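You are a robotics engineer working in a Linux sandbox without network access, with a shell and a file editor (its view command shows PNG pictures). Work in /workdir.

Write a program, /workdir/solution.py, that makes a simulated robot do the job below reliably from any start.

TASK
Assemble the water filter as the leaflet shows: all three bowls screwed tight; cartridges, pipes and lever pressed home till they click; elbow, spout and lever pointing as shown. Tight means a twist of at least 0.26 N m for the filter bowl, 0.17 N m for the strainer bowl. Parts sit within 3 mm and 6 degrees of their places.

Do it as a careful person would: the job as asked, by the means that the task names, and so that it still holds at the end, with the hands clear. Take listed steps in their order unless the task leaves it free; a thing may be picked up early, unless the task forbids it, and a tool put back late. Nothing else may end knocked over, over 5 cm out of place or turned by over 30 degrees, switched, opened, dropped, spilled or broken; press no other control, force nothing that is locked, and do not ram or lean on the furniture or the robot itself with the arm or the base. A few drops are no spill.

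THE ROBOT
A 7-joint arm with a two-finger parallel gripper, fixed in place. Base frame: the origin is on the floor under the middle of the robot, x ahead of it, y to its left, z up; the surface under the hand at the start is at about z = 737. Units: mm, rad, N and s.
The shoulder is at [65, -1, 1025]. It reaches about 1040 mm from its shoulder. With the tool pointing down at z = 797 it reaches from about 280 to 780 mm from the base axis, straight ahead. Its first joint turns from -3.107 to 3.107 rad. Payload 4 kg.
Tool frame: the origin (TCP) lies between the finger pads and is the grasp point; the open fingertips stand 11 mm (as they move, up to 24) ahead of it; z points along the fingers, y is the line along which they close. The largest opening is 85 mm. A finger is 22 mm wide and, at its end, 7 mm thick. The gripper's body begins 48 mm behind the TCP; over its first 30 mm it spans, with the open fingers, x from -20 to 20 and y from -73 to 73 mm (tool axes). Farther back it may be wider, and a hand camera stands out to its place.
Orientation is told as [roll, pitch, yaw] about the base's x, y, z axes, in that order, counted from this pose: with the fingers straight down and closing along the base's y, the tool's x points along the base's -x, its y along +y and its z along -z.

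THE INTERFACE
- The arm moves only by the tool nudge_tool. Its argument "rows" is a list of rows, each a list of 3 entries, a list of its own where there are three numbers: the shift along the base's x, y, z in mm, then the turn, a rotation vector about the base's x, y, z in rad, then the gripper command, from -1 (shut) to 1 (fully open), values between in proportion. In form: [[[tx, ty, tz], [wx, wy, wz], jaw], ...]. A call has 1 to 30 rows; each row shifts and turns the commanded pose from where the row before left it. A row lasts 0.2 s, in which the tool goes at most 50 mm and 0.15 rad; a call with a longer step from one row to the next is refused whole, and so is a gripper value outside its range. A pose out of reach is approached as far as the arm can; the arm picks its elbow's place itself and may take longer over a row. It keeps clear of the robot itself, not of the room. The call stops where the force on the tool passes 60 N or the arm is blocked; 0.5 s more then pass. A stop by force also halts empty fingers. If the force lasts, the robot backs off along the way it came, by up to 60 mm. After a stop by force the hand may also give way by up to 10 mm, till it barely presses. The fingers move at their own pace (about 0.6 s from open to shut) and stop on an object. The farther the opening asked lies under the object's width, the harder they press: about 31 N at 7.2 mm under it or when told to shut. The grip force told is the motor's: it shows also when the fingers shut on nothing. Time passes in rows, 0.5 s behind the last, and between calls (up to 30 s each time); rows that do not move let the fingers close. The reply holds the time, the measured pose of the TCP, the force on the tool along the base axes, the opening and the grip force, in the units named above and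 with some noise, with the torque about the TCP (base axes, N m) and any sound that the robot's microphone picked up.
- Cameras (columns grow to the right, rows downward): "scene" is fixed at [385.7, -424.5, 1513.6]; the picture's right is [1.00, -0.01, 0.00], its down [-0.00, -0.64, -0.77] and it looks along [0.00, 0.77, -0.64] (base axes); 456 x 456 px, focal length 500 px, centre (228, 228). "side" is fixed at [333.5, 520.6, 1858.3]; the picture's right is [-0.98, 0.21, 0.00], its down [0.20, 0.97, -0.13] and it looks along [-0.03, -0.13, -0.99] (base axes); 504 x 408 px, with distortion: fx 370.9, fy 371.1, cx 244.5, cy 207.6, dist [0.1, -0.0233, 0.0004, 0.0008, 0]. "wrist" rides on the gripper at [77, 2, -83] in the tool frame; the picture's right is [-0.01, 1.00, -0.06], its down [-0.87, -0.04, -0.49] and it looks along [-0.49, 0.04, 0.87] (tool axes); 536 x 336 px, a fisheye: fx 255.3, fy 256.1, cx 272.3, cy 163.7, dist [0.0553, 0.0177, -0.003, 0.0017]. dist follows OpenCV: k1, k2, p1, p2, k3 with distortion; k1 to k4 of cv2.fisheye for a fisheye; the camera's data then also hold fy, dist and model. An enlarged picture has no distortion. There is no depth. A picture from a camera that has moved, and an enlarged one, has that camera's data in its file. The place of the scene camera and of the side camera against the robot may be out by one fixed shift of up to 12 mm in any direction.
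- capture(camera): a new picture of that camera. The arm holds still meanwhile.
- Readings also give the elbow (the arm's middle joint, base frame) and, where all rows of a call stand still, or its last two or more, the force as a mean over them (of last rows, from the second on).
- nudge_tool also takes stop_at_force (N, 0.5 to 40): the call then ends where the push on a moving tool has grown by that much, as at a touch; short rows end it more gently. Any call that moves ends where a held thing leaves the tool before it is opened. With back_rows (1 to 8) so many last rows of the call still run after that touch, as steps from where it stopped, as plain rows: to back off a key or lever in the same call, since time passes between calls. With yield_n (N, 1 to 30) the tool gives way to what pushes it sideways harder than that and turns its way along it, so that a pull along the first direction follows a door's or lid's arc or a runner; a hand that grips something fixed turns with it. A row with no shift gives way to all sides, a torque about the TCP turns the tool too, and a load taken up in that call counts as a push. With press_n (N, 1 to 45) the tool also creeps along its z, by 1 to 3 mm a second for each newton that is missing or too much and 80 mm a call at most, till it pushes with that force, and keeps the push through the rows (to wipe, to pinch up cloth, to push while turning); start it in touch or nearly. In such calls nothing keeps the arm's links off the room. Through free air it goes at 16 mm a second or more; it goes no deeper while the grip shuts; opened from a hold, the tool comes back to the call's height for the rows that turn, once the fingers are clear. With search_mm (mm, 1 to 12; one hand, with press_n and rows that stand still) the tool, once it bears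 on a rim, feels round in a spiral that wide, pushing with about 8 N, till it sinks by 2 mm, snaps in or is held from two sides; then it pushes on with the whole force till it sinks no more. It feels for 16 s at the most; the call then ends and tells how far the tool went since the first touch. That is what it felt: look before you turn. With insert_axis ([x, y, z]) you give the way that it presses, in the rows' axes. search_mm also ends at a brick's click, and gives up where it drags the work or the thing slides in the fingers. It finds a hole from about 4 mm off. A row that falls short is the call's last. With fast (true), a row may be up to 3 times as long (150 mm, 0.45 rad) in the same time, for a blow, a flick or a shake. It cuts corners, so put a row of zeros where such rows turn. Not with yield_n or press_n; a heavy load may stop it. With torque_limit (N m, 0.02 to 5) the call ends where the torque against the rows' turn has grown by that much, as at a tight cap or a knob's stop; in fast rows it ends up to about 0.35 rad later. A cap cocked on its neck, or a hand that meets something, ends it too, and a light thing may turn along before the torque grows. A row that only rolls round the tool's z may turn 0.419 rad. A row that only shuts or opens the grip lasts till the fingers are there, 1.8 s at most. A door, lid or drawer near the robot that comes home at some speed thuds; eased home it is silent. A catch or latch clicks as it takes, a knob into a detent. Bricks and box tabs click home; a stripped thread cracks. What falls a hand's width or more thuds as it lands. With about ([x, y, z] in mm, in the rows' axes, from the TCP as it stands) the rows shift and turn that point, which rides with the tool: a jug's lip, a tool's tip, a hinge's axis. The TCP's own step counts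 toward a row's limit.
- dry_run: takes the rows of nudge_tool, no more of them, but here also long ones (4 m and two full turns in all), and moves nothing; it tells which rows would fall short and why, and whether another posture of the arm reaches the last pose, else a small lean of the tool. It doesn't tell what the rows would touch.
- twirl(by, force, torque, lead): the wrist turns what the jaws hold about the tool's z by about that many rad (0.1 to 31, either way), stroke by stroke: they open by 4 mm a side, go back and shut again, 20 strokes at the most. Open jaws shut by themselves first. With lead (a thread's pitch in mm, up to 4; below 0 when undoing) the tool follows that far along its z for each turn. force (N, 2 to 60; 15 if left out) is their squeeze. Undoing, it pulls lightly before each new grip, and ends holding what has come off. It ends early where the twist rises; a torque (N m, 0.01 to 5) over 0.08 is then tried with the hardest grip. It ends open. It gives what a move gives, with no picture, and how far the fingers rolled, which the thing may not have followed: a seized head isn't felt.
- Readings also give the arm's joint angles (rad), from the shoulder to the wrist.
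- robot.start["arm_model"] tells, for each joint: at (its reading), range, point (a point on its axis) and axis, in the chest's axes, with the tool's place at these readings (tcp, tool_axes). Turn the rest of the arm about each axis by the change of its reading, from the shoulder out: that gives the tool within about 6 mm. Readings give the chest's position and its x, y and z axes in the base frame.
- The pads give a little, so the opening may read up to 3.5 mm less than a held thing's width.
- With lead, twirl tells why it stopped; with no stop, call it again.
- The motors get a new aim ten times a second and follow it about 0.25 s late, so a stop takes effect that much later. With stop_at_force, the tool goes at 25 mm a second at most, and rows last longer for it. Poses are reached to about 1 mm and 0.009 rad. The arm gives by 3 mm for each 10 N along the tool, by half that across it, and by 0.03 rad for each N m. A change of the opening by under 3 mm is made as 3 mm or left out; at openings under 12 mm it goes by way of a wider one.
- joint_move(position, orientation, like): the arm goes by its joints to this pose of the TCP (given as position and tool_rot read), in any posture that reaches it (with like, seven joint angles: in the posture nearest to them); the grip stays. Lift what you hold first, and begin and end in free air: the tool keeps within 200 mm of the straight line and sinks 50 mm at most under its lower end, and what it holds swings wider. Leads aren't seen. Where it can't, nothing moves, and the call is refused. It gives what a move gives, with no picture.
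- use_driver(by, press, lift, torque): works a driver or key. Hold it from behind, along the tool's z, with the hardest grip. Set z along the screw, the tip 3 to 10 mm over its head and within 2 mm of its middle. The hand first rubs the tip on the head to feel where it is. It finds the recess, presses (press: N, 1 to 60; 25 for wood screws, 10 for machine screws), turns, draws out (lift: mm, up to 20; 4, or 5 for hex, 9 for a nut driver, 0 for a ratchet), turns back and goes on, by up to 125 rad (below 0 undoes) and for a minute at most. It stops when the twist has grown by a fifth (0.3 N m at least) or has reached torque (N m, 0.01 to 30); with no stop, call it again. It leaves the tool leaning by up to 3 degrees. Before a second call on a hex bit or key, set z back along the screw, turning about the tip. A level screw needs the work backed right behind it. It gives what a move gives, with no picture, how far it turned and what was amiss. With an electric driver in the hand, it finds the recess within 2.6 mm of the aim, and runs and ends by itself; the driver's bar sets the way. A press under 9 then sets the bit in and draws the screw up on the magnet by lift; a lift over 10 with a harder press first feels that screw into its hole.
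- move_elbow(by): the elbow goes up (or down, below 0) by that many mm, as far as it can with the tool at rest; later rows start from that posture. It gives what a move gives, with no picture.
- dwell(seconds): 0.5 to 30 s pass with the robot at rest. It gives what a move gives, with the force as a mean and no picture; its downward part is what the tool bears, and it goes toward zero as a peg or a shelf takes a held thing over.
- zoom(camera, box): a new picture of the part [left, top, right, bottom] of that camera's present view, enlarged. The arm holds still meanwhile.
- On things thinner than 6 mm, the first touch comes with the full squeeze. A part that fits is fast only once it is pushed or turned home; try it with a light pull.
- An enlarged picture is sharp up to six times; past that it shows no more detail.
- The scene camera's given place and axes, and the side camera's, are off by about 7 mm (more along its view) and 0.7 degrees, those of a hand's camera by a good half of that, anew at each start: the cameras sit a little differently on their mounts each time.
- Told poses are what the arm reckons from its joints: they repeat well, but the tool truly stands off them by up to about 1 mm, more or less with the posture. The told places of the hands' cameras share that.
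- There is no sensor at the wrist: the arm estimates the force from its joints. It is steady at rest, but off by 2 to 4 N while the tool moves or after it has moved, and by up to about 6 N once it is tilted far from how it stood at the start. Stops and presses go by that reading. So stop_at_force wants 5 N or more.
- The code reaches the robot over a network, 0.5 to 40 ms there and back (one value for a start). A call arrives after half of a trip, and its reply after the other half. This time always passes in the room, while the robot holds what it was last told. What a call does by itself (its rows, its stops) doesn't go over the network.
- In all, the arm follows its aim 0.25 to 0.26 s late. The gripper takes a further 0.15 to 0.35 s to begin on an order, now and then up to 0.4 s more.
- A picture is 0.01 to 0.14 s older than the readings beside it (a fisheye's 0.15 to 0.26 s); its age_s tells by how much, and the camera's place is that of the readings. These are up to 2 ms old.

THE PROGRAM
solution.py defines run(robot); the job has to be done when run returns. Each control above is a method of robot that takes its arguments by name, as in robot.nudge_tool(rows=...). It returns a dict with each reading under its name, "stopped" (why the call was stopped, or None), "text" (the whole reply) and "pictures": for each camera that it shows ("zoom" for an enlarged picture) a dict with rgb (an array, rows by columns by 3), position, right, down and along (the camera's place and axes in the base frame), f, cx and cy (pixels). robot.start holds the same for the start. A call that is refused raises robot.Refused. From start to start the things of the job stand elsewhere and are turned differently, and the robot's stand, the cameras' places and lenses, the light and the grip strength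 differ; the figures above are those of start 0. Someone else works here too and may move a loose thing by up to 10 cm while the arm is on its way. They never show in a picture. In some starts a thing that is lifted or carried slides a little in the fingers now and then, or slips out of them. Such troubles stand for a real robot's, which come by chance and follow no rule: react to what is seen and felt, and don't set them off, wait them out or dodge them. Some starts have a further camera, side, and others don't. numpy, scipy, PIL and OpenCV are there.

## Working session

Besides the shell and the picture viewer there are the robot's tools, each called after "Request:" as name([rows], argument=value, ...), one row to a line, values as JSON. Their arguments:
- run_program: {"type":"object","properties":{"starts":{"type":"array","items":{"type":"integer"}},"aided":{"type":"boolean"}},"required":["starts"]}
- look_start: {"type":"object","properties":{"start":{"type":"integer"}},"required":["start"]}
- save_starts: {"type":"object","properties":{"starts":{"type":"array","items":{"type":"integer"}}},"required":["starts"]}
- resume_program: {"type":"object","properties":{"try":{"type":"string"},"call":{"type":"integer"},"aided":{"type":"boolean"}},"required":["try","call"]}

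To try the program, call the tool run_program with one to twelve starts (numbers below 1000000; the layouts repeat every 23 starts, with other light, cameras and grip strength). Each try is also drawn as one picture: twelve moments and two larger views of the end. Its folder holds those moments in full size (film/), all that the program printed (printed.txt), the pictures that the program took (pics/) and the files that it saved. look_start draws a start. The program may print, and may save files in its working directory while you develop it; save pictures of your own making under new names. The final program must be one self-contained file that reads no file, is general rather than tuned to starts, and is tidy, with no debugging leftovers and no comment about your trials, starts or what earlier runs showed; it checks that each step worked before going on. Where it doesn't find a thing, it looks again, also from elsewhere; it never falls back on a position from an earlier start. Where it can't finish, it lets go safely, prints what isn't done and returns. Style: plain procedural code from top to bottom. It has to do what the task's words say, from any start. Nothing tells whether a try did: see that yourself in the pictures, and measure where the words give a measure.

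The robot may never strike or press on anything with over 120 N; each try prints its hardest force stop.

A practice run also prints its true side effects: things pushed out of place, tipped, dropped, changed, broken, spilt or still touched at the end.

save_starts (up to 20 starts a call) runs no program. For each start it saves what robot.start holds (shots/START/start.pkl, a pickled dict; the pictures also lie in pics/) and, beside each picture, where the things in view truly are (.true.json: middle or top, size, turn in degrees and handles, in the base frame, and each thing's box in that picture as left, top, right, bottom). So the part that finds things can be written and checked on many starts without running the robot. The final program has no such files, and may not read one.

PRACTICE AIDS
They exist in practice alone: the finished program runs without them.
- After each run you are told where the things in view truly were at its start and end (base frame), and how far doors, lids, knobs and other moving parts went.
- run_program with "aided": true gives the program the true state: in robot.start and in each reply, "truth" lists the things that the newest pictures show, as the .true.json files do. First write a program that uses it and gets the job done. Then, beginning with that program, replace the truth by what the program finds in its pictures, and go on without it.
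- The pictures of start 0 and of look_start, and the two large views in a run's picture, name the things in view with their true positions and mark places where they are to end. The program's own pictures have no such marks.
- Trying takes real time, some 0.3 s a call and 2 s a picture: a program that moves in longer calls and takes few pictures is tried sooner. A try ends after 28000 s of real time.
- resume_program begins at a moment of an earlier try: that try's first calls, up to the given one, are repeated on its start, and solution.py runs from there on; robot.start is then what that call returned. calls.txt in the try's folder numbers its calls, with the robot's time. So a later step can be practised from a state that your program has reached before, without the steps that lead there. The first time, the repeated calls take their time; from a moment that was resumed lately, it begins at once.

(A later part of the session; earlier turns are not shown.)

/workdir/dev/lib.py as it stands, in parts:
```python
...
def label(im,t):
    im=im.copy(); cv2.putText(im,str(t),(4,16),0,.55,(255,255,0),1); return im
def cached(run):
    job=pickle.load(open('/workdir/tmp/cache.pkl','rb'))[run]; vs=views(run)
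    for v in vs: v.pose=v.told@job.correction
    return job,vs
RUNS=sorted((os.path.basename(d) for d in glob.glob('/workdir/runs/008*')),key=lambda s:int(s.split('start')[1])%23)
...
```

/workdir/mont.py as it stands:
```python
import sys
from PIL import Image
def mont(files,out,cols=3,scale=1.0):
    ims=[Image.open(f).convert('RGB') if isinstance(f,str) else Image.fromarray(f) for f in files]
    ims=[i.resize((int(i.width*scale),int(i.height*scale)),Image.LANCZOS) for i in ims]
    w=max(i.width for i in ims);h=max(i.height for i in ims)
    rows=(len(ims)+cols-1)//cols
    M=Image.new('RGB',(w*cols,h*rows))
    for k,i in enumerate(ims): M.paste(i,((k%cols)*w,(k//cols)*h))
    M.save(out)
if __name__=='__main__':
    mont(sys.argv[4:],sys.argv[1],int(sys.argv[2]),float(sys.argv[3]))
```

```bash
cd /workdir && cat src/10_geom.py src/20_arm.py
```

```text
"""Assembles the water filter in the order of its leaflet.

Units are mm, rad and N. A pose is a 4 x 4 matrix. Sizes of the kit are given for
a kit of scale 1; the scale of the kit at hand is measured on its manifold.
"""
from types import SimpleNamespace as Record

import cv2
import numpy as np
from scipy import ndimage
from scipy.optimize import least_squares
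from scipy.sparse.csgraph import dijkstra
from scipy.spatial.transform import Rotation

X, Y, Z = np.eye(3)
FINGERS_DOWN = np.diag([-1.0, 1.0, -1.0])
FULL_OPENING = 85.0
ROOM = 22.0  # the gap that the hand keeps on its way


# ---------------------------------------------------------------- geometry

def unit(v):
    v = np.asarray(v, float)
    return v / np.maximum(np.linalg.norm(v, axis=-1, keepdims=True), 1e-12)


def turn(vector):
    return Rotation.from_rotvec(vector).as_matrix()


def turn_vector(matrix):
    return Rotation.from_matrix(matrix).as_rotvec()


def heading(angle):
    return np.array([np.cos(angle), np.sin(angle), 0.0])


def bearing(v):
    return np.arctan2(v[1], v[0])


def wrap(angle):
    return (angle + np.pi) % (2 * np.pi) - np.pi


def angle_between(a, b):
    return np.arccos(np.clip(unit(a) @ unit(b), -1, 1))


def pose(place=(0, 0, 0), axes=np.eye(3)):
    matrix = np.eye(4)
    matrix[:3, :3], matrix[:3, 3] = axes, place
    return matrix


def frame(z, x):
    """Axes with the given z, and with x as near to the given one as may be."""
    z = unit(z)
    y = unit(np.cross(z, x))
    return np.column_stack([np.cross(y, z), y, z])


def inverse(matrix):
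    return np.linalg.inv(matrix)


def shifted(matrix, shift):
    return pose(shift) @ matrix


def turned_about(matrix, point, vector):
    return pose(point, turn(vector)) @ pose(-np.asarray(point)) @ matrix


def carry(matrix, points):
    """The points, given in the frame of a pose or of a stack of poses."""
    points = np.asarray(points, float)
    if matrix.ndim == 2:
        return points @ matrix[:3, :3].T + matrix[:3, 3]
    return points @ matrix[:, :3, :3].transpose(0, 2, 1) + matrix[:, None, :3, 3]


def difference(start, end):
    """The shift and the turn that lead from one pose to another."""
    return end[:3, 3] - start[:3, 3], turn_vector(end[:3, :3] @ start[:3, :3].T)


def straight_way(start, end, step=40.0, turn_step=0.13):
    shift, vector = difference(start, end)
    count = int(max(np.linalg.norm(shift) / step, np.linalg.norm(vector) / turn_step)) + 1
    return np.array([pose(start[:3, 3] + shift * k / count, turn(vector * k / count) @ start[:3, :3])
                     for k in range(1, count + 1)])


def box(where, low, high):
    low, high = np.asarray(low, float), np.asarray(high, float)
    return Record(round=False, into=inverse(where @ pose((low + high) / 2)), half=(high - low) / 2)


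def cylinder(start, end, radius):
    start, end = np.asarray(start, float), np.asarray(end, float)
    axis = end - start
    axes = frame(axis, np.eye(3)[np.argmin(np.abs(axis))])
    return Record(round=True, into=inverse(pose((start + end) / 2, axes)),
                  half=np.array([radius, np.linalg.norm(axis) / 2]))


def distance_to(solid, points):
    """Signed distance of points from a box or a cylinder."""
    local = carry(solid.into, points)
    if solid.round:
        local = np.stack([np.hypot(local[..., 0], local[..., 1]), local[..., 2]], -1)
    over = np.abs(local) - solid.half
    return np.linalg.norm(np.maximum(over, 0), axis=-1) + np.minimum(over.max(-1), 0)


# ---------------------------------------------------------------- the arm's model

def chain(axes, points, angles):
    """The displacement of each link for a stack of joint angles."""
    total = np.tile(np.eye(4), (len(angles), 1, 1))
    links = []
    for k in range(angles.shape[1]):
        step = np.tile(np.eye(4), (len(angles), 1, 1))
        step[:, :3, :3] = turn(angles[:, k, None] * axes[k])
        step[:, :3, 3] = points[k] - step[:, :3, :3] @ points[k]
        total = total @ step
        links.append(total)
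    return links


def read_arm(start):
    """The arm's joints and tool in the base frame, with all joint angles at zero."""
    model = start["arm_model"]
    chest = pose(start["chest position"], np.array(start["chest axes"]).T)
    axes, points = unit(model["axis"]) @ chest[:3, :3].T, carry(chest, model["point"])
    links = [link[0] for link in chain(axes, points, -np.array([model["at"]]))]
    tool = links[6] @ chest @ pose(model["tcp"], np.array(model["tool_axes"]).T)
    axes = np.array([link[:3, :3] @ axis for link, axis in zip(links, axes)])
    points = np.array([carry(link, point) for link, point in zip(links, points)])
    hand_length = (tool[:3, 3] - points[5]) @ tool[:3, 2]
    return Record(axes=axes, points=points, tool=tool, range=np.array(model["range"]),
                  hand_length=hand_length, wrist=carry(tool, -hand_length * Z))


def tool_at(arm, joints):
    return chain(arm.axes, arm.points, joints)[6] @ arm.tool


def joints_for(arm, tools, swivel=0.0):
    """Joint angles, elbow up, for a stack of tool poses, and how far each set is from its limits."""
    wrist = tools[:, :3, 3] - arm.hand_length * tools[:, :3, 2]
    out = wrist - [arm.points[0, 0], arm.points[0, 1], arm.points[1, 2]]
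    upper, fore = arm.points[3, 2] - arm.points[1, 2], arm.wrist[2] - arm.points[3, 2]
    bend = np.arccos(np.clip(((out ** 2).sum(1) - upper ** 2 - fore ** 2) / (2 * upper * fore), -1, 0.99))
    joints = np.zeros((len(tools), 7))
    aside = fore * np.sin(bend) * np.sin(swivel)
    ahead = np.sqrt(np.maximum((out[:, :2] ** 2).sum(1) - aside ** 2, 1))
    joints[:, 0] = np.arctan2(out[:, 1], out[:, 0]) + np.arctan2(aside, ahead)
    joints[:, 1] = np.arctan2(ahead, out[:, 2]) - np.arctan2(fore * np.sin(bend) * np.cos(swivel),
                                                             upper + fore * np.cos(bend))
    joints[:, 2], joints[:, 3] = swivel, bend
    for _ in range(5):
        links = chain(arm.axes, arm.points, joints[:, :4])
        reached = carry(links[3], [arm.wrist])[:, 0]
        slopes = np.stack([np.cross(links[k][:, :3, :3] @ arm.axes[k],
                                    reached - carry(links[k], [arm.points[k]])[:, 0]) for k in (0, 1, 3)], 1)
        step = np.linalg.solve(slopes @ slopes.transpose(0, 2, 1) + 10 * np.eye(3),
                               slopes @ (wrist - reached)[..., None])
        joints[:, [0, 1, 3]] += np.clip(step[..., 0], -0.4, 0.4)
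    basis = frame(arm.axes[4], np.cross(arm.axes[5], arm.axes[4]))
    rest = basis.T @ links[3][:, :3, :3].transpose(0, 2, 1) @ tools[:, :3, :3] @ arm.tool[:3, :3].T @ basis
    joints[:, 4] = np.arctan2(rest[:, 1, 2], rest[:, 0, 2])
    joints[:, 5] = np.arccos(np.clip(rest[:, 2, 2], -1, 1))
    joints[:, 6] = np.arctan2(rest[:, 2, 1], -rest[:, 2, 0]) * np.sign(arm.axes[6] @ arm.axes[4])
    slack = np.minimum(joints - arm.range[:, 0], arm.range[:, 1] - joints).min(1)
    slack = np.minimum(slack, np.minimum(joints[:, 5], joints[:, 3]) - 0.2)
    return joints, np.where(np.linalg.norm(wrist - reached, axis=1) < 0.5, slack, -1.0)


def fingertip(opening):
    """How far the fingertips stand ahead of the TCP at an opening."""
    return np.sqrt(57.5 ** 2 - (opening / 2 - 5.7) ** 2) - 33.0


def finger_balls(opening):
    """Balls (x, y, z, radius) that cover the two fingertips, in the tool frame."""
    tip, half = fingertip(opening), opening / 2
    profile = [(0, 0), (7, 0), (0, 9), (10, 9), (0, 18), (13, 18), (0, 28), (14, 28), (0, 38), (16, 38)]
    return np.array([[x, side * (half + out), tip - back, 0.0]
                     for side in (-1, 1) for x in (-11, 0, 11) for out, back in profile])


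def hand_balls(job, opening):
    """Balls that cover the hand behind its fingertips, with its camera and the wrist."""
    tip, half = fingertip(opening), opening / 2
    pivot, knuckle = np.array([half + 25, tip - 52]), np.array([53 + opening / 9, -62 - opening * 0.29])
    linkage = [*np.linspace(pivot, knuckle, 4), (half + 9, tip - 46), (half / 2 + 11, tip / 2 - 61),
               (12, -62), (32, -78), (46, -85)]
    balls = [[x, side * y, z, 10] for side in (-1, 1) for x in (-10, 10) for y, z in linkage]
    balls += [[0, 0, z, 42] for z in range(-110, -290, -25)] + [[0, 0, -310, 65]]
    balls += [[-46, y, z, 16] for y in (-9, 9) for z in (-82, -98, -114)]
    balls += [[64, y, -155, 26] for y in (-30, 0, 30)]
    balls += [[*carry(job.mount, -12 * Z), 25], [55, 0, -112, 20]]
    return np.array(balls, float)


# ---------------------------------------------------------------- moving the arm

def gaps_of(job, balls, tools, ignore=()):
    """For each tool pose, the least gap between the balls and the room."""
    points = carry(tools, balls[:, :3])
    gaps = np.full(len(tools), 500.0)
    for name, solids in job.solids.items():
        if name not in ignore:
            for solid in solids:
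                gaps = np.minimum(gaps, (distance_to(solid, points) - balls[:, 3]).min(1))
    return gaps


def forearm_gaps(job, joints):
    link = chain(job.arm.axes, job.arm.points, joints[:, :4])[3]
    balls = np.column_stack([np.linspace(job.arm.points[3], job.arm.wrist, 6), np.full(6, 60.0)])
    return gaps_of(job, balls, link)


def travel_gaps(job, joints):
    balls = np.vstack([finger_balls(job.opening), hand_balls(job, job.opening), job.load])
    return np.minimum(gaps_of(job, balls, tool_at(job.arm, joints)), forearm_gaps(job, joints))


def note(job, reply):
    """Keeps the readings of a reply."""
    job.reply = reply
    job.tool = pose(reply["position"], Rotation.from_euler("xyz", reply["tool_rot"]).as_matrix() @ FINGERS_DOWN)
    job.opening = float(np.clip(reply["width"], 0, FULL_OPENING))
    job.force = np.array(reply.get("mean force", reply["wrist_force"]))
    job.joints = np.array(reply["joint angles"])
    return reply


def follow(job, way, still=0, **options):
    """Leads the tool through a list of poses, then rests for some rows. False if it was stopped."""
    way = list(way) + [way[-1]] * still
    for first in range(0, len(way), 28):
        rows, last = [], job.tool
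        for aim in way[first:first + 28]:
            for step in straight_way(last, aim, 49.0, 0.148):
                shift, vector = difference(last, step)
                rows.append([shift.round(3).tolist(), vector.round(5).tolist(), job.jaw])
                last = step
        if note(job, job.robot.nudge_tool(rows=rows[:30], **options))["stopped"]:
            return False
    return True


def glide(job, target, step=25.0, still=0, **options):
    return follow(job, straight_way(job.tool, target, step), still, **options)


def joint_way(start, end):
    return np.linspace(start, end, int(np.abs((end - start) / [0.04, 0.04, 0.1, 0.05, 0.08, 0.08, 0.12]).max()) + 2)


def stations(job, tool):
    """Poses above a tool pose and nearer to the robot, by which a way may lead."""
    inward = -unit((tool[:3, 3] - job.arm.points[0]) * [1, 1, 0])
    upright = pose(tool[:3, 3], frame(-Z, tool[:3, 0]))
    poses = [shifted(tool, Z * up + inward * back) for up, back in ((50, 0), (120, 0), (60, 90), (160, 110))]
    for reach, height in ((450, 260), (400, 420)):
        place = job.arm.points[0] * [1, 1, 0] - inward * reach + Z * (job.level + height)
        poses.append(pose(place, upright[:3, :3]))
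    return poses


def plan_way(job, target):
    """The joint angles at the corners of the shortest clear way to a tool pose, or None."""
    nodes, slack = joints_for(job.arm, np.array([job.tool, target] + stations(job, job.tool) + stations(job, target)))
    nodes[0], slack[0] = job.joints, 1.0
    if slack[1] < 0:
        return None
    nodes = nodes[(slack >= 0.08) | (np.arange(len(nodes)) < 2)]
    room = np.minimum(travel_gaps(job, nodes) - 3, ROOM)
    room[2:] = ROOM
    cost = np.abs((nodes[:, None] - nodes) * [1, 1, 0.4, 0.8, 0.5, 0.5, 0.3]).max(-1) + 0.05
    clear = set()
    while True:
        before = dijkstra(cost, indices=0, return_predecessors=True)[1]
        if before[1] < 0:
            return None
        legs, node = [], 1
        while node:
            legs.insert(0, (before[node], node))
            node = before[node]
        if clear.issuperset(legs):
            return nodes[[end for _, end in legs]]
        a, b = next(leg for leg in legs if leg not in clear)
        way = joint_way(nodes[a], nodes[b])
        count = np.arange(len(way))
        if (travel_gaps(job, way) < np.minimum(np.minimum(room[a] + count, room[b] + count[::-1]), ROOM)).any():
            cost[a, b] = cost[b, a] = np.inf
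        else:
            clear.add((a, b))


def travel(job, target):
    """Takes the hand and its load to a pose through free air. False if it doesn't get there."""
    way = plan_way(job, target)
    if way is None:
        return False
    for joints, tool in zip(way, tool_at(job.arm, way)):
        angles = Rotation.from_matrix(tool[:3, :3] @ FINGERS_DOWN).as_euler("xyz")
        try:
            note(job, job.robot.joint_move(position=tool[:3, 3].tolist(), orientation=angles.tolist(),
                                           like=joints.tolist()))
        except job.robot.Refused:
            follow(job, tool_at(job.arm, joint_way(job.joints, joints))[1:])
        shift, vector = difference(job.tool, tool)
        if job.reply["stopped"] or np.linalg.norm(shift) > 12 or np.linalg.norm(vector) > 0.06:
            return False
    return True


def rest(job, seconds=0.5):
    note(job, job.robot.dwell(seconds=seconds))
```

```bash
cd /workdir && cat src/30_camera.py src/40_edges.py src/50_room.py
```

```text
# ---------------------------------------------------------------- the hand's camera

def camera_pose(picture):
    return pose(picture["position"], frame(picture["along"], picture["right"]))


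def fisheye_pixel(lens, ray):
    angle = np.arctan2(np.hypot(ray[0], ray[1]), ray[2])
    bent = angle * np.polyval([*lens["dist"][::-1], 1.0], angle ** 2)
    return np.array([lens["cx"], lens["cy"]]) + bent * unit(ray[:2]) * [lens["f"], lens["fy"]]


def snap(job, point, radius):
    """An enlarged picture of a ball round a point, from where the hand is."""
    ray = carry(inverse(job.tool @ job.mount), point)
    size = np.array(job.lens["rgb"].shape[1::-1])
    half = np.clip(job.lens["f"] * np.arctan2(radius, np.linalg.norm(ray)), 42, 140)
    middle = np.clip(fisheye_pixel(job.lens, ray), half, size - half)
    frame_box = [int(v) for v in np.round([*(middle - half), *(middle + half)])]
    picture = job.robot.zoom(camera="wrist", box=frame_box)["pictures"]["zoom"]
    told = camera_pose(picture)
    return Record(rgb=np.asarray(picture["rgb"], np.uint8), told=told, pose=told @ job.correction,
                  f=picture["f"], centre=np.array([picture["cx"], picture["cy"]]) - 0.5,
                  tool=told @ job.correction @ inverse(job.mount), opening=job.opening)


def project(view, points):
    local = (np.asarray(points) - view.pose[:3, 3]) @ view.pose[:3, :3]
    return view.centre + view.f * local[..., :2] / np.maximum(local[..., 2:], 1.0)


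def rays(view, pixels):
    flat = (np.asarray(pixels, float) - view.centre) / view.f
    return unit(np.concatenate([flat, np.ones_like(flat[..., :1])], -1) @ view.pose[:3, :3].T)


def on_level(view, pixels, level):
    ray = rays(view, pixels)
    return view.pose[:3, 3] + ray * (level - view.pose[2, 3]) / np.minimum(ray[..., 2:], -0.05)


def look_at(job, point, radius, distance, toward=Z, spin=None):
    """Takes the camera to see a point, from as near to the direction `toward` as it can."""
    sight = frame([-0.24, 0, 0.97], X)
    leans = [(0.0, 0.0)] + [(lean, k * np.pi / 4) for lean in (0.2, 0.4, 0.65) for k in range(8)]
    poses, costs = [], []
    for lean, side in leans:
        back = frame(toward, X) @ turn(heading(side) * lean) @ Z
        for extra in (0, 50, 120):
            for roll in np.arange(12) * np.pi / 6 if spin is None else spin + np.array([0, -0.3, 0.3]):
                axes = frame(-back, heading(roll)) @ sight.T
                poses.append(pose(point + back * (distance + extra) - axes @ job.mount[:3, 3], axes))
                costs.append(lean * 4 + extra / 60)
    poses = np.array(poses)
    joints, slack = joints_for(job.arm, poses)
    costs = costs + np.abs(joints - job.joints).max(1) * 0.4 + np.maximum(0.6 - slack, 0) * 3
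    usable = np.flatnonzero(slack > 0.1)
    usable = usable[travel_gaps(job, joints[usable]) > 25] if len(usable) else usable
    for k in usable[np.argsort(costs[usable])][:4]:
        if travel(job, poses[k]):
            rest(job)
            return snap(job, point, radius)
    return None


def begin(robot):
    """Everything that the program knows, as it stands at the start."""
    job = Record(robot=robot, arm=read_arm(robot.start), lens=robot.start["pictures"]["wrist"], jaw=1.0,
                 correction=np.eye(4), load=np.zeros((0, 4)), solids={}, level=737.0, scale=1.0, parts={})
    note(job, robot.start)
    job.mount = inverse(job.tool) @ camera_pose(job.lens)
    return job


# ---------------------------------------------------------------- edges and outlines

TINTS = np.array([[1 / 3, 1 / 3, 1 / 3], [1.0, -1.0, 0.0], [0.5, 0.5, -1.0]], np.float32)


def tints(view):
    """The picture as brightness, red against green, and yellow against blue."""
    if not hasattr(view, "tints"):
        view.tints = cv2.GaussianBlur(view.rgb.astype(np.float32), (0, 0), 1.0) @ TINTS.T
    return view.tints


def sample(image, pixels):
    pixels = np.asarray(pixels, np.float32)
    flat = pixels.reshape(len(pixels), -1, 2)
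    values = cv2.remap(image, flat[..., 0], flat[..., 1], cv2.INTER_LINEAR, borderMode=cv2.BORDER_REPLICATE)
    return values.reshape(pixels.shape[:-1] + image.shape[2:])


def in_picture(view, pixels, margin=4):
    return ((pixels > margin) & (pixels < np.array(view.rgb.shape[1::-1]) - 1 - margin)).all(-1)


def pixel_size(view, points):
    """The mm that one pixel covers at these points."""
    return np.maximum((points - view.pose[:3, 3]) @ view.pose[:3, 2], 1.0) / view.f


def nearest_edges(view, pixels, normals, reach, contrast=None):
    """For each pixel, how far along its normal the clearest edge within `reach` pixels lies, and its strength.

    With `contrast`, only a fall of that mix of the tints along the normal counts as an edge.
    """
    steps = np.arange(-np.ceil(reach) - 2, np.ceil(reach) + 2.1, 0.5)
    line = pixels[:, None] + normals[:, None] * steps[:, None]
    along = normals[:, None, ::-1] * [1.5, -1.5]
    profile = sum(sample(tints(view), line + k * along) for k in (-1, 0, 1)) / 3
    slope = (profile[:, 2:] - profile[:, :-2]) / (profile[..., :1].mean(1, keepdims=True) + 25)
    strength = np.linalg.norm(slope, axis=-1) if contrast is None else np.maximum(-slope @ contrast, 0)
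    before, middle, after = strength[:, :-2], strength[:, 1:-1], strength[:, 2:]
    merit = (middle >= before) * (middle > after) * np.sqrt(middle) * np.exp(-0.5 * (steps[2:-2] / reach) ** 2)
    rows, best = np.arange(len(pixels)), merit.argmax(1)
    before, middle, after = before[rows, best], middle[rows, best], after[rows, best]
    offset = steps[2:-2][best] + 0.25 * np.clip((after - before) / np.maximum(2 * middle - before - after, 1e-9), -1, 1)
    return offset, middle * (merit[rows, best] > 0)


def ring_points(radius, height, count=48):
    angles = np.arange(count) * 2 * np.pi / count
    return np.column_stack([radius * np.cos(angles), radius * np.sin(angles), np.full(count, height)])


def loop_normals(pixels):
    """Outward normals of a closed convex loop of pixels."""
    normals = unit((np.roll(pixels, -1, 0) - np.roll(pixels, 1, 0))[:, ::-1] * [1, -1])
    return normals * np.sign((normals * (pixels - pixels.mean(0))).sum())


def hidden_by_hand(view, pixels):
    if not hasattr(view, "hand"):
        tip, half = fingertip(view.opening), view.opening / 2
        shapes = [(12, [(half - 1, tip + 1), (half + 9, tip + 1), (half + 15, tip - 14), (half + 17, tip - 40),
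                        (half - 1, tip - 40)]),
                  (21, [(half - 2, tip - 36), (half + 33, tip - 42), (75, -68), (0, -62)])]
        view.hand = np.zeros(view.rgb.shape[:2], np.float32)
        for side in (-1, 1):
            for wide, profile in shapes:
                corners = project(view, carry(view.tool, [[x, side * y, z] for x in (-wide, wide) for y, z in profile]))
                cv2.fillConvexPoly(view.hand, cv2.convexHull(np.clip(corners, -9000, 9000).astype(np.int32)), 1)
    return sample(view.hand, pixels) > 0


# ---------------------------------------------------------------- the manifold and the room

BLUER, LIGHTER = np.array([0.0, 0.0, -1.0]), np.array([1.0, 0.0, 0.0])
COLLETS = np.array([[-128.4, -36.1, 53.0], [0.8, -43.0, 53.0], [56.8, -43.0, 53.0], [133.85, 34.2, 53.0]])
NECKS = np.array([[-12.3, 22.05, 48.8], [69.75, 22.05, 48.8]])
STRAINER_NECK = np.array([-87.4, 22.05, 44.7])
VALVE = np.array([125.85, -32.0, 37.9])
DECK = 33.0
LANDMARKS = ([(place, 9.4, BLUER) for place in COLLETS] + [(place - 0.4 * Z, 5.0, LIGHTER) for place in NECKS]
             + [(place, 22.2, LIGHTER) for place in NECKS] + [(STRAINER_NECK, 14.2, LIGHTER), (VALVE, 11.9, LIGHTER)])


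def on_manifold(job, points):
    return carry(job.manifold, np.asarray(points) * job.scale)


def blue_spots(view, level):
    """The pixels at the middle of the blue patches that are of a collet's size."""
    blue = -tints(view)[..., 2] / (tints(view)[..., 0] + 12)
    spots = []
    for least in (0.2, 0.1, 0.32):
        patches = cv2.morphologyEx((blue > least).astype(np.uint8), cv2.MORPH_CLOSE, np.ones((3, 3)))
        for contour in cv2.findContours(patches, cv2.RETR_EXTERNAL, cv2.CHAIN_APPROX_NONE)[0]:
            middle, radius = cv2.minEnclosingCircle(contour)
            size = radius * pixel_size(view, on_level(view, middle, level))
            if (7 < size < 12.5 and cv2.contourArea(cv2.convexHull(contour)) > 1.7 * radius ** 2
                    and all(np.linalg.norm(spot - middle) > radius for spot in spots)):
                spots.append(np.array(middle))
    return np.reshape(spots, (-1, 2))


def spot_manifold(job, view):
    """Places the manifold roughly, by the pattern of its four blue collets. False if they aren't in view."""
    level = job.level + COLLETS[0, 2]
    spots = on_level(view, blue_spots(view, level), level)[:, :2] @ [1, 1j]
    pattern = COLLETS[:, :2] @ [1, 1j]
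    least = 5.0
    for first in spots:
        for last in spots:
            factor = (last - first) / (pattern[3] - pattern[0])
            origin = first - factor * pattern[0]
            miss = np.abs((origin + factor * pattern)[:, None] - spots).min(1).max()
            if 0.82 < abs(factor) < 1.2 and miss < least:
                least, job.scale = miss, abs(factor)
                job.manifold = pose([origin.real, origin.imag, job.level], turn(Z * np.angle(factor)))
    return least < 5.0


def landmark_edges(job, view, reach):
    """Points on the manifold's round edges, where they are seen, and the edges' normals in mm a pixel."""
    found = [(np.zeros((0, 3)), np.zeros((0, 2)), np.zeros((0, 2)))]
    for place, radius, contrast in LANDMARKS:
        points = place + ring_points(radius, 0, 32)
        world = on_manifold(job, points)
        pixels, size = project(view, world), pixel_size(view, world).mean()
        if in_picture(view, pixels).any():
            normals = loop_normals(pixels)
            offset, strength = nearest_edges(view, pixels, normals, reach / size, contrast)
            far_side = ((project(view, world + Z) - pixels) * normals).sum(1) * size > -0.15
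            good = in_picture(view, pixels, 8) & (strength > 0.02) & (far_side | (radius < 6) | (radius > 13))
            found.append((points[good], (pixels + normals * offset[:, None])[good], normals[good] * size))
    return [np.concatenate(column) for column in zip(*found)]


def collet_spots(job, view):
    """As landmark_edges, but coarse: the middles of the collets, each once for columns and once for rows."""
    spots = blue_spots(view, job.level + COLLETS[0, 2] * job.scale)
    found = [(np.zeros((0, 3)), np.zeros((0, 2)), np.zeros((0, 2)))]
    for place in COLLETS:
        pixel, size = project(view, on_manifold(job, place)), pixel_size(view, on_manifold(job, place))
        misses = np.linalg.norm(spots - pixel, axis=1) * size
        if len(spots) and misses.min() < 24 and in_picture(view, spots[misses.argmin()], 10 / size):
            found.append(([place] * 2, [spots[misses.argmin()]] * 2, np.eye(2) * size))
    return [np.concatenate(column) for column in zip(*found)]


def calibrate(job, views):
    """Fits the camera's place on the hand together with the manifold's pose and scale. False if it fits badly."""
    manifold, scale, told = job.manifold, job.scale, job.mount @ inverse(job.correction)

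    def misses(x):
        job.correction = pose(x[:3], turn(x[3:6] / 400))
        job.manifold, job.scale = manifold @ pose(x[6:9] * 3, turn(Z * x[9] / 100)), scale + x[10] / 100
        for view in views:
            view.pose = view.told @ job.correction
        return np.concatenate([((project(view, on_manifold(job, points)) - pixels) * normals).sum(1)
                               for view, (points, pixels, normals) in zip(views, seen)] + [x / 30])

    guess = np.zeros(11)
    for reach in (None, None, 2.0, 1.2, 0.8):
        seen = [landmark_edges(job, view, reach) if reach else collet_spots(job, view) for view in views]
        guess = least_squares(misses, guess, loss="soft_l1", f_scale=(reach or 3) / 4).x
        left = np.abs(misses(guess))
        job.level = job.manifold[2, 3]
    job.mount = told @ job.correction
    return (left < 0.3).sum() > max(300, 0.6 * len(left))


def top_view(view, where, low, high, step=1.0):
    """The picture's tints laid flat on a rectangle in the plane of a pose, and which of it the picture covers."""
    grid = np.stack(np.meshgrid(np.arange(low[0], high[0], step), np.arange(low[1], high[1], step), [0.0]), -1)
    pixels = project(view, carry(where, grid[:, :, 0]))
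    return sample(tints(view), pixels), in_picture(view, pixels) & ~hidden_by_hand(view, pixels)


def find_worktop(job, views):
    """The worktop's frame (x along its front edge, y to the wall), and its extent in that frame."""
    def profiles(where):
        sums = np.zeros((3, 400, 640))
        for view in views:
            flat, seen = top_view(view, where, (-640, -400), (640, 400), 2.0)
            seen = cv2.erode(seen.astype(np.uint8), np.ones((3, 3))) / (flat[..., 0] + 25)
            back, right = np.gradient(flat, axis=(0, 1))
            sums += np.clip([back[..., 0] / 3, np.linalg.norm(back, axis=2), np.linalg.norm(right, axis=2)] * seen,
                            -0.1, 0.1)
        return sums[0, :, 110:530].sum(1), sums[1, :, 110:530].sum(1), sums[2, 130:310].sum(0)

    frames = [job.worktop @ pose(axes=turn(Z * angle)) for angle in np.arange(-0.3, 0.3, 0.012)]
    where = max(frames, key=lambda f: profiles(f)[0][:160].max())
    rise, across, along = profiles(where)
    front = rise[:160].argmax()
    back = front + 205 + across[front + 205:front + 245].argmax()
    left, right = 45 + along[45:115].argmax(), 510 + along[510:585].argmax()
    return where, np.array([[left * 2 - 640, front * 2 - 400], [right * 2 - 640, back * 2 - 400]], float)


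LEAFLET_LEAN = 0.5
LEAFLET_COLUMNS = np.linspace(-0.48, 0.48, 5)
LEAFLET_ROWS = np.linspace(0.02, 0.635, 4)
LEAFLET_HEIGHT = 0.71
```

```bash
cd /workdir && cat dev/harness.py dev/collect2.py dev/lib.py dev/t_room.py
```

```text
# ---- development harness
import pickle, time
np.set_printoptions(precision=2, suppress=True, linewidth=170)
_LOG = open('log.txt', 'w')
_N = [0, 0]
TRUTH = {}
def log(*a):
    print(*a, file=_LOG, flush=True)
_snap = snap
def snap(job, point, radius):
    v = _snap(job, point, radius)
    _N[1] += 1
    v.n = _N[0]
    d = dict(vars(v)); d['rgb'] = cv2.imencode('.png', v.rgb)[1]; d['tag'] = getattr(job, 'tag', ''); d['point'] = np.array(point); d['truth'] = TRUTH.get('last')
    d['job'] = {k: x for k, x in vars(job).items() if k in ('level', 'scale', 'mount', 'correction', 'deck')}
    pickle.dump(d, open('v%04d.pkl' % _N[0], 'wb'))
    return v
class Spy:
    def __init__(s, robot):
        s.r = robot; s.start = robot.start; s.Refused = robot.Refused
    def __getattr__(s, name):
        def call(**kw):
            t = time.time()
            try:
                r = getattr(s.r, name)(**kw)
            except s.Refused as e:
                log('   REFUSED', name, e); raise
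            _N[0] += 1
            TRUTH['last'] = r.get('truth')
            o = {k: v for k, v in kw.items() if k not in ('rows', 'camera', 'box')}
            if name == 'joint_move': o = 'dq=%.2f dp=%s' % (np.abs(np.array(kw['like']) - r['joint angles']).max(), (np.array(r['position']) - kw['position']).round(1))
            if 'position' in r:
                known = ('clock', 'position', 'tool_rot', 'wrist_force', 'moment', 'width', 'gripper_force', 'joint angles', 'elbow', 'chest', 'joints allow', 'mean force')
                extra = [l for l in r['text'].split('\n') if not l.startswith(known)]
                log('   #%d %s n=%d %s t=%.0f p=%s F=%s M=%s w=%s g=%s q3=%.2f q7=%.2f %s (%.1fs)' % (_N[0], name[:5], len(kw.get('rows', [])), o or '', r['clock'], r['position'], r.get('mean force', r['wrist_force']), r['moment'], r['width'], r['gripper_force'], r['joint angles'][2], r['joint angles'][6], extra or '', time.time() - t))
            else:
                log('   #%d %s %s' % (_N[0], name, r['text'] if name != 'zoom' else ''))
            return r
        return call
def truth_solids(job, things):
    for i, t in enumerate(things):
        c = np.array(t['centre']); h = np.array(t['size']) / 2
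        if t['tilt'] > 45: h = h[[2, 0, 1]]
        P = pose(c, turn(Z * np.radians(t['yaw'])))
        if t['name'] == 'leaflet':
            P = P @ pose([0, -h[1], -h[2]], turn(-X * 0.5))
            job.solids['leaflet'] = [box(P, [-h[0], 0, 0], [h[0], 150, 2 * h[2] / np.cos(0.5)])]
            job.solids['wall'] = [box(pose(c, turn(Z * np.radians(t['yaw']))), [-2000, h[1] + 20, -1000], [2000, 500, 1000])]
        else:
            job.solids[t['name'] + str(i)] = [box(P, -h, h)]
        if t['name'] == 'filter manifold':
            job.level = t['foot_top_z'][0]
            job.solids['table'] = [box(np.eye(4), [-2000, -2000, 0], [2000, 2000, job.level])]
def run(robot):
    job = begin(Spy(robot))
    things = robot.start['truth']
    T = {t['name']: t for t in things}
    m = np.array(T['filter manifold']['centre'])
    u = heading(np.radians(T['filter manifold']['yaw'])); u *= np.sign(np.cross(Z, u) @ m); w = np.cross(Z, u)
    if 'leaflet' not in T:
        things = things + [dict(name='leaflet', centre=m + w * 185 + Z * 105, size=[460, 190, 270], yaw=np.degrees(bearing(u)), tilt=0)]
    truth_solids(job, things)
    az = bearing(m)
    job.tag = 'manifold'
    look_at(job, m, 250, 380, Z, az)
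    for k, toward, spin, d in ((1, Z, az - 1.6, 200), (0, Z, az, 220), (-1, Z, az + 1.6, 200), (0, Z - 0.9 * u, None, 270), (0, Z + 0.9 * u, None, 270)):
        v = look_at(job, m + k * u * 80 + 20 * Z, 95 if k else 150, d, unit(toward), spin)
        if v is None: log('no view')
    job.tag = 'leaflet'
    look_at(job, m + w * 160 + Z * 100, 300, 450, unit(Z - 0.6 * w))
    job.tag = 'survey'
    g = m * [1, 1, 0] + Z * job.level
    for a, b in ((-340, 160), (-340, -70), (0, -130), (340, -70), (340, 160)):
        look_at(job, g + a * u + b * w, 205, 400)
    for t in sorted(things, key=lambda t: bearing(t['centre'])):
        if t['name'] in ('filter manifold', 'leaflet', 'burner cap', 'yellow tray', 'glass knob', 'seal rest', 'pipe rack'): continue
        job.tag = t['name']
        c = np.array(t['centre'])
        for toward in (Z, Z + 0.7 * heading(bearing(c) + 2.2)):
            v = look_at(job, c, max(t['size']) * 0.6 + 25, 220, unit(toward))
            log(t['name'], v and v.n)
import glob,os,pickle,sys,time,json
exec(''.join(open(f).read() for f in sorted(glob.glob('/workdir/src/*.py'))))
from PIL import Image
sys.path.insert(0,'/workdir')
from mont import mont
np.set_printoptions(precision=2,suppress=True,linewidth=170)
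def loadv(f):
    d=pickle.load(open(f,'rb')); d['rgb']=cv2.imdecode(d['rgb'],1); d['file']=f; return Record(**d)
def views(run,tag=None):
    vs=[loadv(f) for f in sorted(glob.glob(f'/workdir/runs/{run}/v*.pkl'))]
    return [v for v in vs if tag is None or v.tag==tag or (isinstance(tag,tuple) and v.tag in tag)]
def label(im,t):
    im=im.copy(); cv2.putText(im,str(t),(4,16),0,.55,(255,255,0),1); return im
def cached(run):
    job=pickle.load(open('/workdir/tmp/cache.pkl','rb'))[run]; vs=views(run)
    for v in vs: v.pose=v.told@job.correction
    return job,vs
RUNS=sorted((os.path.basename(d) for d in glob.glob('/workdir/runs/008*')),key=lambda s:int(s.split('start')[1])%23)
def ortho(v,P,lo,hi,res,step,gamma=.7):
    g=np.stack(np.meshgrid(np.arange(lo[0],hi[0],res),np.arange(hi[1],lo[1],-res),[0.]),-1)[:,:,0]
    im=sample(v.rgb,project(v,carry(P,g))); im=((im/255.)**gamma*255).astype('u1')
    for x in np.arange(np.ceil(lo[0]/step)*step,hi[0],step):
        for y in np.arange(np.ceil(lo[1]/step)*step,hi[1],step): cv2.circle(im,(int(round((x-lo[0])/res)),int(round((hi[1]-y)/res))),1,(255,255,0),-1)
        cv2.putText(im,'%d'%x,(int((x-lo[0])/res)-8,10),0,.33,(255,255,255))
    for y in np.arange(np.ceil(lo[1]/step)*step,hi[1],step): cv2.putText(im,'%d'%y,(0,int((hi[1]-y)/res)+3),0,.33,(255,255,255))
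    return im
exec(open('dev/lib.py').read())
def setup(run):
    vs=views(run); v=vs[0]
    job=Record(level=737.,correction=np.eye(4),mount=v.job['mount'],solids={},parts={})
    ms=[v for v in vs if v.tag=='manifold']
    ok=spot_manifold(job,ms[0]); ok2=calibrate(job,ms)
    for v in vs: v.pose=v.told@job.correction
    job.ok=(ok,ok2)
    job.worktop=job.manifold if job.manifold[:3,1]@job.manifold[:3,3]>0 else job.manifold@pose(axes=turn(Z*np.pi))
    job.truth={}
    for v in vs:
        for t in v.truth or []: job.truth[(t['name'],)+tuple(np.round(np.array(t['centre'])/20))]=t
    return job,vs
RUNS=sorted((os.path.basename(d) for d in glob.glob('runs/008*')),key=lambda s:int(s.split('start')[1])%23)
if __name__=='__main__':
    ims=[]
    for run in RUNS:
        job,vs=setup(run)
        t=[t for t in vs[0].truth if t['name']=='filter manifold'][0]
        t0=time.time()
        sv=[v for v in vs if v.tag=='survey']
        W,ext=find_worktop(job,sv)
        print(run,job.ok,job.manifold[:3,3]-[*t['centre'][:2],t['foot_top_z'][0]],'%.1f'%(job.scale*320-t['size'][0]),job.correction[:3,3],'%.1f'%np.degrees(bearing(W[:3,0])),ext.ravel(),ext[1]-ext[0],'%.1fs'%(time.time()-t0))
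        im=np.zeros((300,600,3),'f')
        for v in sv:
            f,s=top_view(v,W,(-600,-250),(600,350),2); im[s]=f[s]
        im=np.clip(im@np.linalg.inv(TINTS).T,0,255).astype('u1'); e=((ext+[600,250])/2).astype(int); cv2.rectangle(im,e[0],e[1],(255,0,255)); ims.append(im[::-1].copy())
    mont(ims,'tmp/a.png',3,1)
```

View /workdir/start0/pics/000_scene.png

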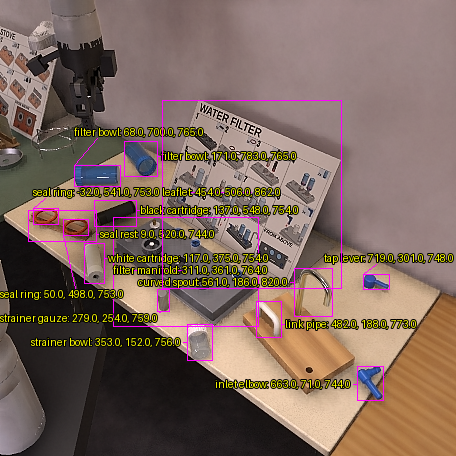

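```bash
cd /workdir && cat > tmp/a.py <<'E'
exec(open('dev/lib.py').read())
job,vs=cached(RUNS[1])
ims=[label(cv2.resize(v.rgb,(300,300)),v.tag) for v in vs if v.tag not in ('manifold','survey')]
print(len(ims), vs[0].rgb.shape)
mont(ims,'tmp/a.png',6,1)
for k,t in job.truth.items(): print({a:b for a,b in t.items() if a!='box' and a!='boxes'})
E
python3 tmp/a.py | cut -c1-260; cat dev/mkcache.py
```

```text
25 (536, 536, 3)
{'name': 'filter manifold', 'centre': [365.0, 326.0, 759.0], 'size': [330.0, 136.0, 55.0], 'yaw': -39.0, 'tilt': 0, 'foot_top_z': [732.0, 786.0]}
{'name': 'seal ring', 'centre': [54.0, 495.0, 747.0], 'size': [58.0, 58.0, 4.0], 'yaw': -48.0, 'tilt': 0, 'foot_top_z': [745.0, 750.0]}
{'name': 'seal ring', 'centre': [112.0, 430.0, 747.0], 'size': [58.0, 58.0, 4.0], 'yaw': -48.0, 'tilt': 0, 'foot_top_z': [745.0, 750.0]}
{'name': 'strainer gauze', 'centre': [327.0, 185.0, 754.0], 'size': [20.0, 20.0, 45.0], 'yaw': 39.0, 'tilt': 0, 'foot_top_z': [732.0, 777.0]}
{'name': 'white cartridge', 'centre': [189.0, 707.0, 748.0], 'size': [33.0, 33.0, 98.0], 'yaw': -125.0, 'tilt': 90, 'foot_top_z': [732.0, 765.0]}
{'name': 'black cartridge', 'centre': [180.0, 505.0, 748.0], 'size': [33.0, 33.0, 98.0], 'yaw': 42.0, 'tilt': 90, 'foot_top_z': [732.0, 765.0]}
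{'name': 'filter bowl', 'centre': [122.0, 588.0, 760.0], 'size': [57.0, 57.0, 111.0], 'yaw': 53.0, 'tilt': 90, 'foot_top_z': [731.0, 788.0]}
{'name': 'filter bowl', 'centre': [299.0, 669.0, 760.0], 'size': [57.0, 57.0, 111.0], 'yaw': -122.0, 'tilt': 90, 'foot_top_z': [731.0, 788.0]}
{'name': 'strainer bowl', 'centre': [504.0, 75.0, 751.0], 'size': [39.0, 39.0, 58.0], 'yaw': 100.0, 'tilt': 91, 'foot_top_z': [731.0, 771.0]}
{'name': 'link pipe', 'centre': [600.0, 189.0, 769.0], 'size': [71.0, 12.0, 66.0], 'yaw': 134.0, 'tilt': 0, 'foot_top_z': [736.0, 802.0]}
{'name': 'inlet elbow', 'centre': [729.0, 321.0, 738.0], 'size': [47.0, 19.0, 58.0], 'yaw': -109.0, 'tilt': 85, 'foot_top_z': [723.0, 753.0]}
{'name': 'curved spout', 'centre': [679.0, 203.0, 816.0], 'size': [81.0, 12.0, 163.0], 'yaw': -46.0, 'tilt': 2, 'foot_top_z': [734.0, 899.0]}
{'name': 'tap lever', 'centre': [567.0, 27.0, 742.0], 'size': [25.0, 54.0, 22.0], 'yaw': 79.0, 'tilt': 0, 'foot_top_z': [732.0, 753.0]}
{'name': 'leaflet', 'centre': [495.0, 474.0, 855.0], 'size': [391.0, 179.0, 247.0], 'yaw': -40.0, 'tilt': 0, 'foot_top_z': [732.0, 978.0]}
{'name': 'seal rest', 'centre': [83.0, 463.0, 738.0], 'size': [165.0, 39.0, 14.0], 'yaw': -48.0, 'tilt': 0, 'foot_top_z': [732.0, 745.0]}
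{'name': 'pipe rack', 'centre': [658.0, 173.0, 743.0], 'size': [196.0, 113.0, 23.0], 'yaw': -46.0, 'tilt': 0, 'foot_top_z': [732.0, 754.0]}
{'name': 'wire trivet', 'centre': [-15.0, 769.0, 757.0], 'size': [128.0, 128.0, 50.0], 'yaw': -55.0, 'tilt': 0, 'foot_top_z': [732.0, 782.0]}
{'name': 'burner cap', 'centre': [-114.0, 620.0, 738.0], 'size': [52.0, 52.0, 14.0], 'yaw': 1.0, 'tilt': 0, 'foot_top_z': [732.0, 745.0]}
{'name': 'yellow tray', 'centre': [677.0, -258.0, 747.0], 'size': [225.0, 308.0, 31.0], 'yaw': -50.0, 'tilt': 0, 'foot_top_z': [732.0, 763.0]}
{'name': 'glass knob', 'centre': [853.0, -167.0, 747.0], 'size': [25.0, 25.0, 32.0], 'yaw': -25.0, 'tilt': 0, 'foot_top_z': [732.0, 763.0]}
{'name': 'flame ring', 'centre': [-244.0, 498.0, 739.0], 'size': [52.0, 52.0, 15.0], 'yaw': -71.0, 'tilt': 0, 'foot_top_z': [732.0, 746.0]}
exec(open('dev/t_room.py').read().split("if __name__")[0])
C={}
for run in RUNS:
    job,vs=setup(run)
    job.worktop,job.extent=find_worktop(job,[v for v in vs if v.tag=='survey'])
    C[run]=job
    for t in job.truth.values():
        if t['name']=='leaflet':
            c=carry(inverse(job.worktop),t['centre']); print(run,'du %.0f front %.0f back gap %.0f dyaw %.1f'%(c[0]-job.extent[:,0].mean(),c[1]-t['size'][1]/2,job.extent[1,1]-c[1]-t['size'][1]/2,t['yaw']-np.degrees(bearing(job.worktop[:3,0]))),t['size'])
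pickle.dump(C,open('tmp/cache.pkl','wb'))
```

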